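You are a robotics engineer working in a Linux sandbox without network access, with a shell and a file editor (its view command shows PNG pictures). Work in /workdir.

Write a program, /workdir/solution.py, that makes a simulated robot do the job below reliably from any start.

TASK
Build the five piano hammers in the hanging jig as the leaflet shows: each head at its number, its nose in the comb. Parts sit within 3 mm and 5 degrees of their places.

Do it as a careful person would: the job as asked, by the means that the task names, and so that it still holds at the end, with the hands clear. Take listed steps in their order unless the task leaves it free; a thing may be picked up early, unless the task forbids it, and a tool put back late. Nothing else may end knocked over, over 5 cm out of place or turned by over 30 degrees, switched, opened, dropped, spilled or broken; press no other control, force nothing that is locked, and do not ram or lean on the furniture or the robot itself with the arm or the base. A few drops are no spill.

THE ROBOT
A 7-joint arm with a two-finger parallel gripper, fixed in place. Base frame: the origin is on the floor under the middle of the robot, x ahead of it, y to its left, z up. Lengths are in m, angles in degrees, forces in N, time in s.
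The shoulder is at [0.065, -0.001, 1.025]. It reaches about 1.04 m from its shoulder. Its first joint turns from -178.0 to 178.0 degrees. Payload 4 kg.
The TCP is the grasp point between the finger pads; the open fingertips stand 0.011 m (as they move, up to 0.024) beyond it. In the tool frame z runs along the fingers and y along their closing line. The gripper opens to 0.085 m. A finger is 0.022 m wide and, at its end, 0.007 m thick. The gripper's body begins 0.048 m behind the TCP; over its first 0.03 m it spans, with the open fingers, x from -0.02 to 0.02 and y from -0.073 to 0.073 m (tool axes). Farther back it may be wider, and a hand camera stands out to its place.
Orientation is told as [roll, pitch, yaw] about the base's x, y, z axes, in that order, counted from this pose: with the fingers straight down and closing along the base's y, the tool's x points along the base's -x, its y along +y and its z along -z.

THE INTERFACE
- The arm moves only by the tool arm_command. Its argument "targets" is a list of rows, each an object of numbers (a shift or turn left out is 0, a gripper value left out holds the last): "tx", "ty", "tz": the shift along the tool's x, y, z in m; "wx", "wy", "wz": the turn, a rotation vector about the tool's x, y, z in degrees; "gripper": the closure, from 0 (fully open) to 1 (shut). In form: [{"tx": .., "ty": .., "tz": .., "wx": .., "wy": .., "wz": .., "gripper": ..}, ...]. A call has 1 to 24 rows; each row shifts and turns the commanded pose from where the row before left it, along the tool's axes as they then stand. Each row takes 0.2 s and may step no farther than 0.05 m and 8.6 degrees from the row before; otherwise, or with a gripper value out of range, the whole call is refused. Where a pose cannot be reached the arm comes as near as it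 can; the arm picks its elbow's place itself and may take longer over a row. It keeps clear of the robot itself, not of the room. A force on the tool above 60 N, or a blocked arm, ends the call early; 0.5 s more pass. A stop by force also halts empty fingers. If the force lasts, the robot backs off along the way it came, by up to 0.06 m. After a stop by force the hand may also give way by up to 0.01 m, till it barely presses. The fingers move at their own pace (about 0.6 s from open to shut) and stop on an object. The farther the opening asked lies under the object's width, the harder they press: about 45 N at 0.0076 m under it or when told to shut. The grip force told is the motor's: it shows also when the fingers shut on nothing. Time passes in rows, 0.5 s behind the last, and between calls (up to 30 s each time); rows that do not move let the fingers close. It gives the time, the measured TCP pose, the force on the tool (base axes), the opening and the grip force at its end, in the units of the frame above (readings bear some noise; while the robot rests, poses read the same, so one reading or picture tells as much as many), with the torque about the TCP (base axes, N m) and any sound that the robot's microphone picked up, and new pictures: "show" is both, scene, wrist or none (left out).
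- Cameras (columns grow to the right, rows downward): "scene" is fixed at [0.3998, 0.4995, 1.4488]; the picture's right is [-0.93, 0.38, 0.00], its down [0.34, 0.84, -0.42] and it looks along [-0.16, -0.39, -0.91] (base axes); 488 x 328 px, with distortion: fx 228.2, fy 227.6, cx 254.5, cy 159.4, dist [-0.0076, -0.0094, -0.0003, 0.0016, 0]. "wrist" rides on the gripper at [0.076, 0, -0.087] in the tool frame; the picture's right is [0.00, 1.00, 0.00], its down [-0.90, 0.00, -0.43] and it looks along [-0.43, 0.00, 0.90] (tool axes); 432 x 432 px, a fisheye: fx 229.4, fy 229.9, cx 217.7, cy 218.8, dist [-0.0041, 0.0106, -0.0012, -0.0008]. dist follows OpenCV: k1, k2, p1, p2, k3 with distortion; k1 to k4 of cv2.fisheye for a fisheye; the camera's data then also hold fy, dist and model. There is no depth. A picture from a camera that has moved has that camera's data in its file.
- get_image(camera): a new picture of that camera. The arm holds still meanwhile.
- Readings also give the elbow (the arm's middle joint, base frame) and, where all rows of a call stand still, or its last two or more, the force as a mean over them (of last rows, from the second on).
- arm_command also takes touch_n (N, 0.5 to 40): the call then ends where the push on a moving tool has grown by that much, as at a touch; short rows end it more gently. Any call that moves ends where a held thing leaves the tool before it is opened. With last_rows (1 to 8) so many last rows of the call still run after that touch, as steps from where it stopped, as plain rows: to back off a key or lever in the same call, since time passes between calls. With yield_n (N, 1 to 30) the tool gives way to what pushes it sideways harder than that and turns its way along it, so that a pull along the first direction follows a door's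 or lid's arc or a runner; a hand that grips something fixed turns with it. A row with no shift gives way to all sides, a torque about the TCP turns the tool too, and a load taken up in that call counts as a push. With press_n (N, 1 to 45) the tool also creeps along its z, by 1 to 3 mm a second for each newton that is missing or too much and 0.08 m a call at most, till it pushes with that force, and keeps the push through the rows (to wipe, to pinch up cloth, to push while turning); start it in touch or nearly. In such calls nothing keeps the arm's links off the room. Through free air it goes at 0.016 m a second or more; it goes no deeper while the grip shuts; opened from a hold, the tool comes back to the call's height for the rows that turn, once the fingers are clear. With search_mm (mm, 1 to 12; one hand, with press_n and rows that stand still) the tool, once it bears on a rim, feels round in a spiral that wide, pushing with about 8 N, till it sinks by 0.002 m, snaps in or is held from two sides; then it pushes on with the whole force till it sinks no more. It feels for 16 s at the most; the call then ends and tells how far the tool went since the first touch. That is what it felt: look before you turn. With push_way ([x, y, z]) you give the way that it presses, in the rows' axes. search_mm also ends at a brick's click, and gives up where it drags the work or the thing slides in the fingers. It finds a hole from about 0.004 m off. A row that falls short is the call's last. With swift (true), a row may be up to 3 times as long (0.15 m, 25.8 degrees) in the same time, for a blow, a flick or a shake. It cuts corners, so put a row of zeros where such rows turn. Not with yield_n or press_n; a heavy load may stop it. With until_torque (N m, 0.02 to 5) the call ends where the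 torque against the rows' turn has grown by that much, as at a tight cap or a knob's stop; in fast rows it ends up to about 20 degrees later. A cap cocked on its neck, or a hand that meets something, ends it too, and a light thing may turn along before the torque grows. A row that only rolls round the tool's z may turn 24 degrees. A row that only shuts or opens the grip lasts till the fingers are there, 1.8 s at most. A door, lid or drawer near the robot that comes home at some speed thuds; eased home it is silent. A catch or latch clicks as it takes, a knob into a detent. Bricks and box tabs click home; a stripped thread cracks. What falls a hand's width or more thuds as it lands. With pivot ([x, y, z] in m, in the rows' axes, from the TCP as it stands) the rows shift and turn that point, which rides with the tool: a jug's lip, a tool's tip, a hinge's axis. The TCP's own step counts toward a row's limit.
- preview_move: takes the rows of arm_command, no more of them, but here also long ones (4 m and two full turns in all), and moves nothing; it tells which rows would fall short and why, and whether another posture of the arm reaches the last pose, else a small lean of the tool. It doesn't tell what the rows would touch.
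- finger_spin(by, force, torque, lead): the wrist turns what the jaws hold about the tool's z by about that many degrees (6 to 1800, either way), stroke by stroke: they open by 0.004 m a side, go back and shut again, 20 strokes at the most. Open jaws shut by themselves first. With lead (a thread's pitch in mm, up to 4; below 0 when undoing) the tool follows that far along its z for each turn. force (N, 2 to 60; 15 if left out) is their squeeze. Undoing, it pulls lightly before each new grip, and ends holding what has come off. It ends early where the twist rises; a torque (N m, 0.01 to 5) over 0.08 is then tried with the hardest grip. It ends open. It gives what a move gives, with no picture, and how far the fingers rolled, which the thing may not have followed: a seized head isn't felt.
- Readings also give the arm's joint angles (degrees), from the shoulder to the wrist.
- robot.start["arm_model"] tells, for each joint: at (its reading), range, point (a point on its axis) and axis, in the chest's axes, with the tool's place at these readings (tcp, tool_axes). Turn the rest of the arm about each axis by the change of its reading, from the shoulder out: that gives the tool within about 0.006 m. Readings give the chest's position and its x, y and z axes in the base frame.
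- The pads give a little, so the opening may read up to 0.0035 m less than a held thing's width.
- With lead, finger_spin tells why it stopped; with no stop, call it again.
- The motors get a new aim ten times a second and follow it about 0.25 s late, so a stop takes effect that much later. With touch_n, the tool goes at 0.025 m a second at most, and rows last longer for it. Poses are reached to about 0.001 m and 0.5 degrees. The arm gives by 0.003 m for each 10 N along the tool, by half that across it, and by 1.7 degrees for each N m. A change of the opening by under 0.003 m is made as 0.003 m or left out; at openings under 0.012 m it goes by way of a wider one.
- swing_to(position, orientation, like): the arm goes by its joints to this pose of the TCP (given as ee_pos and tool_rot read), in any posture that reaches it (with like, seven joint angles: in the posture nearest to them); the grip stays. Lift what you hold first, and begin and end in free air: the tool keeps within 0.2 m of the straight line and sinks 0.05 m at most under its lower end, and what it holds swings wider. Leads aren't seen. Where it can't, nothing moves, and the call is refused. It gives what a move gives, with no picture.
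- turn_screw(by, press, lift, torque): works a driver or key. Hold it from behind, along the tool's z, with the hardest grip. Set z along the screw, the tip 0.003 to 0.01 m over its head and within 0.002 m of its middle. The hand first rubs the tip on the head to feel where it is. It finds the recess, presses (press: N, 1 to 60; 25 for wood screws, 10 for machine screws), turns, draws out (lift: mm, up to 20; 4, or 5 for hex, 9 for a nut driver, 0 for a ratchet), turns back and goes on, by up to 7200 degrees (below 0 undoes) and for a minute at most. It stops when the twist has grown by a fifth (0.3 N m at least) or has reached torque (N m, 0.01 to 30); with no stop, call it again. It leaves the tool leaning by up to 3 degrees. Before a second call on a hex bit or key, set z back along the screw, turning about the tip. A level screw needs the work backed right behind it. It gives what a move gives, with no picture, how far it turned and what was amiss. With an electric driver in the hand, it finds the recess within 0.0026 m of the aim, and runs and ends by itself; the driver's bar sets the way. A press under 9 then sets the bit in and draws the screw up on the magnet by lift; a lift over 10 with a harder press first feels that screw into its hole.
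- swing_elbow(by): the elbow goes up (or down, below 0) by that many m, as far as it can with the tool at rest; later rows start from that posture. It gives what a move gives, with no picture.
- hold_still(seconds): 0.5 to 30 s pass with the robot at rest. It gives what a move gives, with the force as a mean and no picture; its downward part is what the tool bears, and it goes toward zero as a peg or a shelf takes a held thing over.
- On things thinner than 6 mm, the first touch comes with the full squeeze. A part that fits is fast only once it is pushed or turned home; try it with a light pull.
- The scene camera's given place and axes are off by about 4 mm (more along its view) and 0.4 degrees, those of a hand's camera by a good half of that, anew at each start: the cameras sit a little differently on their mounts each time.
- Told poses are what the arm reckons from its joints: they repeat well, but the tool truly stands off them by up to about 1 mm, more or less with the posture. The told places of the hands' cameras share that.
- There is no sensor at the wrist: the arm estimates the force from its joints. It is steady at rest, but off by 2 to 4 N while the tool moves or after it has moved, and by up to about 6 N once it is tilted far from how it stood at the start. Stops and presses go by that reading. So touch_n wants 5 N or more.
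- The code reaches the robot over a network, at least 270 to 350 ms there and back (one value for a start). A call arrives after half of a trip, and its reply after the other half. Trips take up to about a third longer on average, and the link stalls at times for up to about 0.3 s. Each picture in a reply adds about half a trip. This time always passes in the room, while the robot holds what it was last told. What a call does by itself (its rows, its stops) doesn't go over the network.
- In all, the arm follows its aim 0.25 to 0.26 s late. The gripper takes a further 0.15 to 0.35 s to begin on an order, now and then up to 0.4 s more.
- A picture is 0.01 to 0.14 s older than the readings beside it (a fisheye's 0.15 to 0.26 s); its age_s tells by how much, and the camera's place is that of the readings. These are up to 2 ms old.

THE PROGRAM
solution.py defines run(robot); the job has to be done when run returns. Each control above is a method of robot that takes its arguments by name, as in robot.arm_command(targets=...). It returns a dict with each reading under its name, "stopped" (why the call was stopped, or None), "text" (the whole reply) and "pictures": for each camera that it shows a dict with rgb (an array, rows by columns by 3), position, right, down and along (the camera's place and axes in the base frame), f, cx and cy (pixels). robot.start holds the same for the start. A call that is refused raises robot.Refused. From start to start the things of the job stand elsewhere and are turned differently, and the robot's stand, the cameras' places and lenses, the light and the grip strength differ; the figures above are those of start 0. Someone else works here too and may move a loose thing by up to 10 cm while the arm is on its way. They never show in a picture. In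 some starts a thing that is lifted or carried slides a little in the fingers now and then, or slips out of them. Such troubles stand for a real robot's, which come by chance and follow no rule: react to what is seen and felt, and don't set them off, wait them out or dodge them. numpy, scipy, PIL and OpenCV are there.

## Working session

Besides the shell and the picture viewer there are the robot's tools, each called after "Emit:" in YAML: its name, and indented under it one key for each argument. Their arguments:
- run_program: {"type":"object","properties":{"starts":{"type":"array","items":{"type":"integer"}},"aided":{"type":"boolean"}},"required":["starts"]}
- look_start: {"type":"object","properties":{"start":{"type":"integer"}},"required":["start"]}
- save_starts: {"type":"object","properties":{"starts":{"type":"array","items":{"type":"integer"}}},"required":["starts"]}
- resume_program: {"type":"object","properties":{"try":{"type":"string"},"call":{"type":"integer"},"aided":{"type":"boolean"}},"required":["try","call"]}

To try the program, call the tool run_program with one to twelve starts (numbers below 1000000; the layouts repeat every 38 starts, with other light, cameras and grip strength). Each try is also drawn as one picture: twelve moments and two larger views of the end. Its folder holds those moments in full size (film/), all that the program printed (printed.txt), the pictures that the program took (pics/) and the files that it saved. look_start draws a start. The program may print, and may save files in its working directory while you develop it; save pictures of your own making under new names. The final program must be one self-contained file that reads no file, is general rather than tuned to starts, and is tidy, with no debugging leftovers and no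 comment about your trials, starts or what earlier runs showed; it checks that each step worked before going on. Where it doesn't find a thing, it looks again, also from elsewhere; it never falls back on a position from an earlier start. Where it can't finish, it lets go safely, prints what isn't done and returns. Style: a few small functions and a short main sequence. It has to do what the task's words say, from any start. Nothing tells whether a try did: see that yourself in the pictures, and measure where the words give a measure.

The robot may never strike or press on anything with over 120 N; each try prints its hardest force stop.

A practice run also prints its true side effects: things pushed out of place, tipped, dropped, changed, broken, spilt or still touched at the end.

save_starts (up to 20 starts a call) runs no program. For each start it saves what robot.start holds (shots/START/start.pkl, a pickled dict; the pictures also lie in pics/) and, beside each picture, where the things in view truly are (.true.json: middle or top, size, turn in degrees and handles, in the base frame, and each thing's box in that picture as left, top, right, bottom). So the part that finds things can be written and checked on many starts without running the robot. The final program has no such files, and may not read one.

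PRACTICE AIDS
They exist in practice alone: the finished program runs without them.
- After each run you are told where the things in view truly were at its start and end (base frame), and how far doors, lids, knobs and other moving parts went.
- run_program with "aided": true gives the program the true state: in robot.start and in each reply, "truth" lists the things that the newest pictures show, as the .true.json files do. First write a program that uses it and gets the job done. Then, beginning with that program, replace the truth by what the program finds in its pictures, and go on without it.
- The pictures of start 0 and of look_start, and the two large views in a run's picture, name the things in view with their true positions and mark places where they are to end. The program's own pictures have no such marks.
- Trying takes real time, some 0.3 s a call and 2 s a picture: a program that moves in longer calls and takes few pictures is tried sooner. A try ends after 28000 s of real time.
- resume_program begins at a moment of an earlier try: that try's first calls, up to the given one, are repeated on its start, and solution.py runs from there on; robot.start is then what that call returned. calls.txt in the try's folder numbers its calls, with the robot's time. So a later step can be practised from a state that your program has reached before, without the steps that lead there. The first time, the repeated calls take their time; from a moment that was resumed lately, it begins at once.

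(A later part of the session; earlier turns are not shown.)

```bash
            return points, pixels, across, np.zeros(0)
        offsets = np.arange(-reach - 0.75, reach + 0.8, 0.25)
        profile = 0
        for aside in (-1, 0, 1):
            spots = (pixels + aside * across[:, ::-1] * (1, -1))[:, None] + across[:, None] * offsets[:, None]
            profile = profile + cv2.remap(self.view.image, spots.astype(np.float32), None, cv2.INTER_CUBIC) / 3
        slope = np.sqrt((profile[:, 4:] - profile[:, :-4]) ** 2 @ np.ones(3, np.float32))
        before, peak, after, offsets = slope[:, :-2], slope[:, 1:-1], slope[:, 2:], offsets[3:-3]
        merit = np.where((peak >= before) & (peak > after), np.sqrt(peak) * np.exp(-0.85 * (offsets / reach) ** 2), 0)
        best = np.arange(len(points)), merit.argmax(1)
        offset = offsets[best[1]] + (before - after)[best] / np.minimum((before - 2 * peak + after)[best], -1e-6) / 8
        weight = np.minimum(peak[best] / 30, 1) * (merit[best] > 0) * (peak[best] > 6)
        return points, pixels + across * np.where(weight > 0, offset, 0)[:, None], across, weight


def least_squares(misses, start, leeway, scale):
    """A robust Gauss-Newton step for values that lie within about leeway of zero."""
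    first = misses(start)
    slopes = np.transpose([(misses(start + step) - first) / 0.01 for step in np.eye(len(start)) * 0.01])
    change = np.zeros(len(start))
    for _ in range(6):
        weighted = slopes.T * 2 / (1 + ((first + slopes @ change) / scale) ** 2)
        change = -np.linalg.solve(weighted @ slopes + np.diag(leeway ** -2.0), weighted @ first + start / leeway ** 2)
    return start + change


def fit_edges(thing, sights, leeway, reaches=(3, 2, 1.5, 1.5), pivot=None):
    """The thing, shifted and turned about the pivot (or its origin) so that its edges lie on the pictures'.
    Six more leeways also correct the views' camera."""
    leeway, values = np.array(leeway, float), np.zeros(len(leeway))
    pivot = pose(*thing.pose[:3, 3]) if pivot is None else pivot
    cameras, own = [sight.view.pose for sight in sights], inv(pivot) @ thing.pose

    def misses(values):
        T, mount, out = pivot @ twist(values[:6]) @ own, twist(values[6:]) if len(values) > 6 else np.eye(4), [[]]
        for sight, camera, (points, pixels, across, weight) in zip(sights, cameras, matches):
            sight.view.pose = camera @ mount
            out.append(((sight.view.project(placed(T, points)) - pixels) * across).sum(1) * weight)
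        return np.concatenate(out)

    for reach in reaches:
        matches = [sight.edge_match(thing, reach) for sight in sights]
        values = least_squares(misses, values, leeway, 0.25 * reach)
        misses(values)
        thing = thing.at(pivot @ twist(values[:6]) @ own)
    return thing


def edge_support(thing, sights):
    """The share of the thing's visible edge points that lie on an edge in the pictures."""
    hits = []
    for sight in sights:
        points, pixels, _, weight = sight.edge_match(thing, 2)
        hits += list((weight > 0.3) & (norm(sight.view.project(placed(thing.pose, points)) - pixels, axis=1) < 0.8))
    return sum(hits) / (len(hits) + 5)


def colour_match(faces, poses, sights):
    return sum((sight.colour_match(faces, poses) for sight in sights), np.zeros((2, len(poses))))


def colour_support(thing, sights):
    gain, area = colour_match(thing.shape.faces, thing.pose[None], sights)[:, 0]
    return gain / (area + 20)


def fit_colours(shape, poses, sights, spread, keep=8, axes=np.eye(3)):
    """Improve the best of the poses by ever smaller random steps along and about the axes, judged by colour."""
    faces = shape.faces[rng.permutation(len(shape.faces))[:450 if shape in PARTS else 250]]

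    def merit(poses):
        gain, area = np.hstack([colour_match(faces, poses[k:k + 100], sights) for k in range(0, len(poses), 100)])
        return gain - 0.03 * np.maximum(-1.5 - lowest(shape, poses), 0) * area

    merits = merit(poses)
    for done in np.linspace(0, 1, 12):
        poses = poses[np.argsort(-merits)[:max(2, round(keep * (1 - done)))], None]
        steps = rng.normal(size=(len(poses), 24, 6)) * spread * 0.15 ** done * rng.random((len(poses), 24, 1))
        steps[:, 0] = 0
        pivots = frame(placed(poses, shape.middle[None])[..., 0, :], axes)
        young = pivots @ twist(steps) @ inv(pivots) @ poses
        merits = merit(young.reshape(-1, 4, 4)).reshape(len(poses), -1)
        poses, merits = young[np.arange(len(poses)), merits.argmax(1)], merits.max(1)
    return Thing(shape, poses[merits.argmax()])


def head_colour(thing, sights):
    """Which of the five colours a head's band and underfelt show."""
    faces = thing.shape.faces[thing.shape.faces[:, 7] >= RED]
    gains = []
    for colour in range(RED, PURPLE + 1):
        faces[:, 7] = colour
        gains.append(colour_match(faces, thing.pose[None], sights)[0, 0])
    return RED + np.argmax(gains)


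def borne_out(thing, sights):
    """Whether the pictures show the thing where it is said to be."""
    colour, edges = colour_support(thing, sights), edge_support(thing, sights)
    note("   fit", thing.shape.name, thing.middle.round(), "tilt %.0f colour %.2f edges %.2f views %d" % (tilt(thing.pose), colour, edges, len(sights)))  #DEV
    if thing.shape in HEADS and head_colour(thing, sights) != thing.shape.marks[0]:
        return False
    return colour > thing.shape.least_colour and edges > thing.shape.least_edges


def still_there(thing, sights):
    """Whether the pictures leave it possible that a known thing is where it was."""
    if sum(len(sight.outline(thing)[0]) for sight in sights) < 25:
        return True
    note("   still?", thing.shape.name, len(sights), "%.2f" % edge_support(fit_edges(thing, sights, FLAT / 4, (2, 1.5)), sights))  #DEV
    return edge_support(fit_edges(thing, sights, FLAT / 4, (2, 1.5)), sights) > (0.25 if len(sights) == 1 else 0.4)


def nearest(sights, point, count=4):
    """The closest of the sights that show the point."""
    sights = [sight for sight in sights if sight.locate(point[None])[1][0]]
    return sorted(sights, key=lambda sight: norm(sight.view.pose[:3, 3] - point))[:count]


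def leeway_of(part):
    """How a part can have been misjudged, by the way it stands."""
    if part.shape is SHANK and tilt(part.pose) < 5:
        return IN_HOLE
    on_a_face = any(way[2, :3] @ part.pose[2, :3] > 0.9999 for way in stances(part.shape))
    return FLAT if on_a_face and abs(lowest(part.shape, part.pose)) < 0.1 else FREE / 2


def refit(part, sights):
    """The part as it best suits the pictures close to its pose; a head may prove to be the other way up."""
    part = fit_edges(part, sights, leeway_of(part), (5, 3, 2, 1.5, 1.5))
    if part.shape in HEADS:
        return max(part, part.at(part.pose @ pose(roll=180)), key=lambda head: colour_support(head, sights))
    return part


def guesses(shape, spots, ways, on_table):
    """Poses that put some of the shape's first mark at the spots: resting on the table, or else leaning any way."""
    turns = rng.normal(size=(len(spots), 3)) * (0 if on_table else 12)
    turns[:, 2] = rng.uniform(-180, 180, len(spots))
    axes = Rotation.from_euler("xyz", turns, degrees=True).as_matrix() @ rng.choice(ways, len(spots))[:, :3, :3]
    own = rng.choice(shape.faces[shape.faces[:, 7] == shape.marks[0], :3], len(spots))
    poses = frame(spots + rng.normal(size=spots.shape) * 3 - (axes @ own[..., None])[..., 0], axes)
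    return shifted(poses, -np.outer(lowest(shape, poses) * on_table, UP))


def fit_part(shape, spot, sights):
    """The part of this shape at the spot: upright, else lying on the table, else any way up. None if there is none."""
    ways, best, support = stances(shape), None, 0
    for ways, on_table, count in ((ways[:1], True, 400), (ways[1:], True, 1000), (ways, False, 1500)):
        poses = guesses(shape, np.tile(spot, (count, 1)), ways, on_table)
        part = refit(fit_colours(shape, poses, sights, (5, 5, 0, 0, 0, 15) if on_table else (5, 5, 5, 17, 17, 17)), sights)
        if not best or edge_support(part, sights) > support + 0.03:
            best, support = part, edge_support(part, sights)
        if support > 0.78:
            break
    return best if borne_out(best, sights) else None


def poll(shape, sights, spots):
    """How well the views agree that the shape's colours are at each spot."""
    gain, visible = np.swapaxes([sight.votes(spots, shape) for sight in sights], 0, 1)
    return (gain * visible).sum(0) / (visible.sum(0) + 1)


def find_fixture(shape, sights, spots):
    """A large thing that stands on the table, or None."""
    chances = np.maximum(poll(shape, sights, spots), 0.001).astype(float) ** 2
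    spread, fits = np.array([np.ptp(shape.corners) / 12] * 2 + [0, 0, 0, 12]), []
    while len(fits) < 4 and not any(edge_support(fit, sights) > 0.65 for fit in fits):
        poses = guesses(shape, rng.choice(spots, 3000, p=chances / chances.sum()), stances(shape), True)
        fit = fit_edges(fit_colours(shape, poses, sights, spread, keep=20), sights, FLAT, (6, 4, 3, 2, 2))
        fits += [fit, fit.at(fit.pose @ pose(yaw=180))] if shape is BOARD else [fit]
    best = max(fits, key=lambda fit: edge_support(fit, sights) + colour_support(fit, sights) / 2)
    return best if borne_out(best, sights) else None


def find_parts(shape, sights, spots):
    """Yields parts of the shape from the spots where most views show its colours."""
    votes, tried = poll(shape, sights, spots), np.zeros(len(spots), bool)
    for _ in range(16):
        best = np.where(tried, -1, votes).argmax()
        if votes[best] < 0.04:
            return
        tried |= norm(spots[:, :2] - spots[best, :2], axis=1) < 14
        if part := fit_part(shape, spots[best], nearest(sights, spots[best])):
            yield part
            votes = poll(shape, sights, spots)


E
cat > src/p4_arm.py <<'E'
# ---------------------------------------------------------------- the arm

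FINGERS_DOWN = pose(pitch=180)
FULL_OPENING = 85


class Setback(Exception):
    """A step did not go as planned."""


class Linkage:
    """The arm's seven joints, as the robot describes them; angles are in radians here."""

    SPARE = np.radians([20, 10, 20, 8, 25, 10, 35])
    CENTRING = np.array([0, 0, 1, 0, 0.5, 0, 0])

    def __init__(self, start):
        model = start["arm_model"]
        chest = frame(np.multiply(start["chest position"], 1000), np.transpose(start["chest axes"]))
        tool_axes = Rotation.from_matrix(np.transpose(model["tool_axes"])).as_matrix()
        self.tool = chest @ frame(np.multiply(model["tcp"], 1000), tool_axes)
        self.points = placed(chest, np.multiply(model["point"], 1000))
        self.axes = unit(turned(chest, np.array(model["axis"])))
        self.crosses = np.cross(np.eye(3), self.axes[:, None])
        self.angles = np.radians(model["at"])
        self.low, self.high = np.radians(model["range"]).T
        shoulder, elbow, wrist = self.points[1::2]
        self.base = self.points[0] * (1, 1, 0)
        self.shoulder = self.base + shoulder * UP
        self.span = 0.96 * (norm(elbow - shoulder) + norm(wrist - elbow))
        self.hand_length = norm(self.tool[:3, 3] - wrist)

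    def within_reach(self, tools):
        """The tool poses, drawn in toward the robot as far as the arm's length asks."""
        wrists = tools[..., :3, 3] - self.hand_length * tools[..., :3, 2] - self.shoulder
        outward = wrists * (1, 1, 0)
        excess = norm(outward, axis=-1) - np.sqrt(np.maximum(self.span ** 2 - wrists[..., 2] ** 2, 0))
        return shifted(tools, -np.maximum(excess, 0)[..., None] * unit(outward))

    def forward(self, angles):
        """For each row of angles: the tool's pose, and each joint's place and axis."""
        change = (angles - self.angles).T[..., None, None]
        crosses = self.crosses[:, None]
        turns = np.eye(3) + np.sin(change) * crosses + (1 - np.cos(change)) * (crosses @ crosses)
        turn, shift, points, axes = np.tile(np.eye(3), (len(angles), 1, 1)), 0, [], []
        for point, axis, own_turn in zip(self.points, self.axes, turns):
            points.append(turn @ point + shift)
            axes.append(turn @ axis)
            turn = turn @ own_turn
            shift = points[-1] - turn @ point
        return frame(shift, turn) @ self.tool, np.stack(points, 1), np.stack(axes, 1)

    def solve(self, tools, angles):
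        """From the given angles on: angles that reach the tool poses, and the strain (huge if out of reach)."""
        for _ in range(35):
            now, points, axes = self.forward(angles)
            turn = Rotation.from_matrix(tools[:, :3, :3] @ now[:, :3, :3].swapaxes(1, 2)).as_rotvec()
            miss = np.c_[0.4 * (tools - now)[:, :3, 3], 100 * turn]
            slopes = np.concatenate([0.4 * np.cross(axes, now[:, None, :3, 3] - points), 100 * axes], 2)
            beyond = angles - np.clip(angles, self.low + self.SPARE, self.high - self.SPARE)
            stiffness = (beyond != 0) * (1.5 / self.SPARE) ** 2
            strain = ((angles * self.CENTRING) ** 2 + stiffness * beyond ** 2).sum(1) + 10 * (miss ** 2).sum(1)
            normal = slopes @ slopes.swapaxes(1, 2) + (self.CENTRING ** 2 + stiffness + 1)[:, None] * np.eye(7)
            pull = slopes @ miss[..., None] - (angles * self.CENTRING ** 2 + stiffness * beyond)[..., None]
            step = np.linalg.solve(normal, pull)[..., 0]
            angles = np.clip(angles + step / np.maximum(1, abs(step).max(1, keepdims=True) / 0.4), self.low, self.high)
        return angles, strain

    def postures(self, tools, present=None):
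        """The easiest angles for each tool pose and their strain; angles near the present ones are preferred."""
        x, y, _ = (tools[:, :3, 3] - self.base).T
        seeds = np.radians([[[0, 30, 0, 95, 0, 60, roll]] for roll in (100, -100)]) + np.outer(np.arctan2(y, x), np.eye(7)[0])
        angles, strain = self.solve(np.tile(tools, (2, 1, 1)), seeds.reshape(-1, 7))
        effort = strain if present is None else strain + 0.2 * abs(angles - present).max(1)
        best = effort.reshape(2, -1).argmin(0) * len(tools) + np.arange(len(tools))
        return angles[best], strain[best]


class Arm:
    """The robot's controls, with a watch on what the fingers hold."""

    def __init__(self, robot):
        self.robot, self.reading, self.linkage = robot, robot.start, Linkage(robot.start)
        self.mount = np.eye(4)  # the wrist camera's true pose in its told frame
        self.load = None  # the thing in the fingers, in the tool frame

    @property
    def pose(self):
        return pose(*np.multiply(self.reading["ee_pos"], 1000), *self.reading["tool_rot"]) @ FINGERS_DOWN

    @property
    def angles(self):
        return np.radians(self.reading["joint angles"])

    @property
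    def opening(self):
        return int(np.clip(round(self.reading["grip_width"] * 1000), 0, FULL_OPENING))

    def order(self, control, **arguments):
        """Give one order; tells whether it ran to its end."""
        try:
            self.reading = control(**arguments)
        except self.robot.Refused:
            note("  refused", arguments)  #DEV
            return False
        if self.reading["stopped"]: note("  stopped:", self.reading["stopped"])  #DEV
        if self.load and self.opening < 2:
            self.load, lost = None, self.load
            raise Setback(f"the {lost.shape.name} slipped out of the fingers")
        return not self.reading["stopped"]

    def line(self, goal, step=40, **options):
        """Move straight by what lies between the measured pose and the goal; tells whether nothing stopped it."""
        start = self.pose
        shift, turn = (goal - start)[:3, 3], difference(start, goal)[3:]
        parts = np.linspace(0, 1, int(max(norm(shift) / step, norm(turn) / 8)) + 2)
        poses = shifted(start @ twist(np.outer(parts, [0, 0, 0, *turn])), np.outer(parts, shift))
        steps = [difference(*pair) / (1000, 1000, 1000, 1, 1, 1) for pair in zip(poses, poses[1:])]
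        rows = [dict(zip(("tx", "ty", "tz", "wx", "wy", "wz"), step.tolist())) for step in steps]
        rows += [{}] * (2 if "show" in options else 1)
        return all(self.order(self.robot.arm_command, targets=rows[first:first + 24], **options)
                   for first in range(0, len(rows), 24))

    def nudge(self, shift):
        """Shift the commanded pose, whether the tool can follow or not."""
        self.line(shifted(self.pose, shift), 5)

    def move(self, goal, **options):
        """Move straight to the goal and make sure that the tool got there."""
        for _ in range(3):
            if not self.line(goal, **options):
                raise Setback(f"the hand was stopped ({self.reading['stopped']})")
            if norm(difference(self.pose, goal)) < 2.5:
                return
            note("  off", difference(self.pose, goal).round(1), self.reading["joint angles"])  #DEV
        raise Setback("a pose could not be reached")

    def swing(self, tools, angles):
        """Go by the joints to the last of the tool poses; straight through them all if the robot finds no such way."""
        orientation = Rotation.from_matrix((tools[-1] @ inv(FINGERS_DOWN))[:3, :3]).as_euler("xyz", degrees=True)
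        if not self.order(self.robot.swing_to, position=(tools[-1, :3, 3] / 1000).tolist(),
                          orientation=orientation.tolist(), like=np.degrees(angles).tolist()):
            if self.reading["stopped"]:
                raise Setback(f"the arm was stopped ({self.reading['stopped']})")
            for tool in tools:
                self.move(tool)

    def press(self, travel, give):
        """Push down in short steps until the tool stays behind by give, then take the load off; tells how far it went."""
        top, pushed, behind = self.pose[2, 3], 0, 0
        while behind < give and pushed < travel + 4 + give:
            step = 1 if behind > give - 1.8 else 2
            self.nudge(-step * UP)
            pushed += step
            behind = pushed - (top - self.pose[2, 3])
            note("   press", pushed, "behind %.1f" % behind, self.pose[:2, 3].round(1), self.reading["wrist_force"], self.reading.get("sound", ""))  #DEV
        sunk = top - self.pose[2, 3]
        self.nudge(max(behind - 0.5, 0) * UP)
        return sunk

    def grip(self, opening):
        self.load = None
        self.order(self.robot.arm_command, targets=[{"gripper": 1 - opening / FULL_OPENING}, {}, {}])

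    def look(self, goal, **options):
        """Move to the goal and take a picture there."""
        self.move(goal, show="wrist", **options)
        return View(self.reading["pictures"]["wrist"], self.mount, Thing(hand_shape(self.opening), self.pose))


E
cat > src/p5_plan.py <<'E'
# ---------------------------------------------------------------- planning

STRAIGHT_LIFT = 30
SAFE_HEIGHT = 190


@dataclass(eq=False)
class Contact:
    """Two opposite faces of a part that the pads can close on; the pose's y is the closing line."""
    pose: np.ndarray
    width: float
    cost: float = 0


@dataclass(eq=False)
class Reach:
    """How the hand comes down from a top pose to a part, the last stretch plumb; it leaves the same way."""
    cost: float
    part: Thing
    tool: np.ndarray
    opening: int
    top: np.ndarray

    def above(self, height):
        way = (self.top - self.tool)[:3, 3] - STRAIGHT_LIFT * UP
        return shifted(self.tool, min(height, STRAIGHT_LIFT) * UP + max(height - STRAIGHT_LIFT, 0) * way / way[2])

    @property
    def grasp(self):
        return inv(self.part.pose) @ self.tool


@dataclass(eq=False)
class Transfer:
    """How a part is taken and where it is put."""
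    part: Thing
    contact: Contact
    taking: Reach
    placing: Reach


def head_contacts(head):
    height = np.ptp(head.corners[:, 2])
    return [Contact(pose(z=2.6), 10.6), Contact(pose(21.1, yaw=90), 77.2, 1), Contact(pose(roll=90), 14.4, 1),
            Contact(pose(36, roll=90), height, 2), Contact(pose(36, 0, height / 5), 10.5, 2)]


# A part is fitted by its first contact; the others serve to move it and turn it over.
CONTACTS = {head: head_contacts(head) for head in HEADS}
CONTACTS[BUTT] = [Contact(pose(z=26), 12), Contact(pose(-13, 0, 27, yaw=90), 48, 1), Contact(pose(z=18, roll=90), 36, 1)]
CONTACTS[SHANK] = [Contact(pose(z=104), 5.7), Contact(pose(z=57.5), 5.7, 1)]
# Where on the pads a contact may lie: aside from their middle, and back from their ends.
PAD_SPOTS = lattice([0, -3, 3, -5, 5, -7, 7, -9, 9], [8, 5.5, 3.5, 2.3, 1.3])
PAD_COSTS = (PAD_SPOTS[:, 0] / 6) ** 2 + 8 / PAD_SPOTS[:, 1] - 1


@lru_cache
def grasps(contact):
    """Tool poses on a contact, in the part's frame: one row for each direction, one column for each pad spot."""
    directions = np.array([pose(pitch=pitch) @ pose(yaw=yaw) for pitch in range(0, 360, 5) for yaw in (0, 180)])
    spots = np.array([pose(-aside, 0, back - fingertip(contact.width)) for aside, back in PAD_SPOTS])
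    return contact.pose @ directions[:, None] @ spots


def alike(thing, either_end=False):
    """All poses in which the thing would look as it does: a shank may be spun, and turned end for end."""
    if thing.shape is not SHANK:
        return thing.pose[None]
    lies = 20 < tilt(thing.pose) < 160
    level = np.degrees(np.arctan2(thing.pose[2, 1], thing.pose[2, 0])) * lies
    ends = [np.eye(4), pose(z=115, pitch=180)][:1 + either_end]
    return np.array([thing.pose @ pose(yaw=level + spin) @ end for spin in range(0, 180, 180 if lies else 15) for end in ends])


def resting(shape, turn):
    """The pose that puts the shape, turned so, on the ground with its middle over the origin."""
    T = frame(np.zeros(3), turn[:3, :3]) @ pose(*-shape.middle)
    return shifted(T, -placed(T, shape.corners)[:, 2].min() * UP)


def rests(shape):
    """The ways to set a part down, each with the disorder that remains."""
    if shape is SHANK:
        return [(resting(shape, pose(pitch=90)), 1)]
    return [(resting(shape, pose(roll=roll)), int(roll != 0)) for roll in (0, 90, -90)]


def lean_cost(tools):
    lean = 180 - tilt(tools)
    return np.where(lean < 72, (lean / 30) ** 2, np.inf)


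class Space:
    """The free room over the bench, and the ways to take a part through it."""

    def __init__(self, linkage, things, clutter):
        self.linkage = linkage
        self.fixtures = [thing for thing in things if thing.shape not in PARTS]
        self.points = np.vstack([clutter] + [placed(thing.pose, thing.shape.cloud) for thing in things])

    def gap(self, shape, T, points=None):
        """How near the shape at this pose comes to anything, up to 30 mm."""
        local = placed(inv(T), self.points if points is None else points)
        local = local[(abs(local - shape.middle) < np.ptp(shape.corners, axis=0) / 2 + 30).all(1)]
        corners = placed(T, shape.corners)
        return min(30, lowest(shape, T), shape.gap(local).min(initial=30),
                   *(fixture.gap(corners).min() for fixture in self.fixtures))

    def is_free(self, tools, opening, load, margin):
        """Whether the hand and its load keep the margin at all these tool poses."""
        return all(self.gap(hand_shape(opening), tool) > margin and
                   (not load or self.gap(load.shape, tool @ load.pose) > margin) for tool in tools)

    def clearance(self, reach):
        """The least room that the open hand has along a reach; zero if the part would catch on something."""
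        part, least = reach.part, 30
        points = np.vstack([self.points, placed(part.pose, part.shape.cloud)])
        for height in np.arange(0, reach.top[2, 3] - reach.tool[2, 3], 10):
            tool = reach.above(height)
            least = min(least, self.gap(hand_shape(reach.opening), tool, points) + 2.5 * (height == 0))
            if least < 2 or height >= STRAIGHT_LIFT and self.gap(part.shape, tool @ inv(reach.grasp)) < 0.5:
                return 0
        return least

    def reach(self, part, grasp, width):
        """The safest way for the hand to a part that stands so, or None."""
        tool, best = part.pose @ grasp, None
        if self.gap(hand_shape(round(width)), tool) < 0.25:
            return None
        height = max(SAFE_HEIGHT - lowest(part.shape, part.pose), 90)
        slants = [(0, 0), -tool[:2, 2] / max(-tool[2, 2], 0.7), (0.5, 0), (-0.5, 0), (0, 0.5), (0, -0.5)]
        tops = self.linkage.within_reach(shifted(tool, np.c_[np.multiply(slants, height - STRAIGHT_LIFT), [height] * 6]))
        for cost, play, k in sorted((min(k, 2) + extra, play, k) for extra, play in ((0, 15), (1, 8)) for k in range(6)):
            if best and best.cost <= cost:
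                break
            reach = Reach(cost, part, tool, min(round(width + play), FULL_OPENING), tops[k])
            if room := self.clearance(reach):
                reach.cost += (max(6 - room, 0) / 2) ** 2
                best = min(best or reach, reach, key=lambda reach: reach.cost)
        return best

    def best_reach(self, shape, poses, costs, grasp, width, limit=np.inf):
        """The cheapest reach with this grasp to a part at any of the poses, or None."""
        lifted = shifted(poses @ grasp, STRAIGHT_LIFT * UP)
        excess = norm((self.linkage.within_reach(lifted) - lifted)[:, :3, 3], axis=1)
        costs, best = np.where(excess < 12, costs + excess / 2, np.inf), None
        hopeful = np.argsort(costs)[:min(60, (costs < limit).sum())]
        if not len(hopeful):
            return None
        poses, strain = poses[hopeful], self.linkage.postures(poses[hopeful] @ grasp)[1]
        costs = np.where(strain < 8, costs[hopeful] + strain, np.inf)
        for k in np.argsort(costs)[:30]:
            if costs[k] >= limit:
                break
            reach = self.reach(Thing(shape, poses[k]), grasp, width)
            if reach and reach.cost + costs[k] < limit:
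                best, limit = reach, reach.cost + costs[k]
                best.cost = limit
        return best

    def placing(self, shape, goals, costs, grasp, width, limit=np.inf):
        """The cheapest reach to set a held part at a goal, raised as the hand needs, the camera toward the robot."""
        tools = goals @ grasp
        rise = max(0, 1 - lowest(hand_shape(round(width)), tools[0]))
        outward = (unit(tools[:, :2, 3] - self.linkage.base[:2]) * tools[:, :2, 0]).sum(1)
        return self.best_reach(shape, shifted(goals, rise * UP), costs + 1.5 * (1 + outward), grasp, width, limit)

    def pad_spot(self, tools, start, goal, width):
        """Of one direction's grasps, the one that has most pad on the part and clears what is under it; and its cost."""
        hand, picks = hand_shape(round(width)), start @ tools
        tips = placed(picks, lattice([-11, 11], [-width / 2 - 5, width / 2 + 5], [fingertip(width)])).reshape(-1, 3)
        gaps = np.min([lowest(hand, picks)] + [thing.gap(tips).reshape(-1, 4).min(1) for thing in self.fixtures], 0)
        rise = np.maximum(1 - lowest(hand, goal @ tools), 0)
        costs = np.where((gaps > 0.3) & (rise < 9), PAD_COSTS + 1 / np.maximum(gaps, 0.3) + rise / 2, np.inf)
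        return tools[costs.argmin()], costs.min()

    def transfer(self, part, contacts, goals, goal_costs, limit):
        """A good way to take the part to one of the goals, or None. The camera has to see a shank's foot."""
        options, starts = [], alike(part, either_end=True)
        for contact in contacts:
            tools = grasps(contact)
            ends = goals[0] @ tools[:, 0]
            leans = contact.cost + lean_cost(starts[:, None] @ tools[:, 0]) + lean_cost(ends)
            leans += 12 * np.maximum(ends[:, 2, 0], 0) * (part.shape is SHANK)
            options += [(leans[i, k], contact, starts[i], tools[k]) for i, k in np.argwhere(leans < np.inf)]
        best, patience = None, 8
        for cost, contact, start, tools in sorted(options, key=lambda option: option[0]):
            if patience == 0 or cost + goal_costs.min() >= limit:
                break
            grasp, spot_cost = self.pad_spot(tools, start, goals[0], contact.width)
            taking = self.best_reach(part.shape, start[None], cost + spot_cost, grasp, contact.width, limit - goal_costs.min())
            placing = taking and self.placing(part.shape, goals, taking.cost + goal_costs, grasp, contact.width, limit)
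            if placing:
                best, limit = Transfer(part, contact, taking, placing), placing.cost - 0.2
            patience -= bool(best and taking)
        return best

    def free_places(self, spots, origin, rest):
        """Poses for a resting part at the roomiest of the spots near the origin, and what each costs.
        A lying part should point across the arm's way, since the hand has to lean toward its top."""
        room = KDTree(self.points[:, :2]).query(spots[:, :2])[0]
        radius = norm(spots[:, :2] - self.linkage.base[:2], axis=1)
        costs = (np.maximum(90 - room, 0) / 15) ** 2 + norm(spots - origin, axis=1) / 200
        costs += ((radius - np.clip(radius, 330, 600)) / 30) ** 2 + rng.random(len(spots))
        best, yaws = np.argsort(costs)[:12], range(0, 360, 30)
        poses = np.array([pose(*spot, yaw=yaw) @ rest for spot in spots[best] for yaw in yaws])
        along = (unit(poses[:, :2, 3] - self.linkage.base[:2]) * poses[:, :2, 2]).sum(1)
        return poses, np.repeat(costs[best], len(yaws)) + 4 * along ** 2


E
```

```text
(no output)
```

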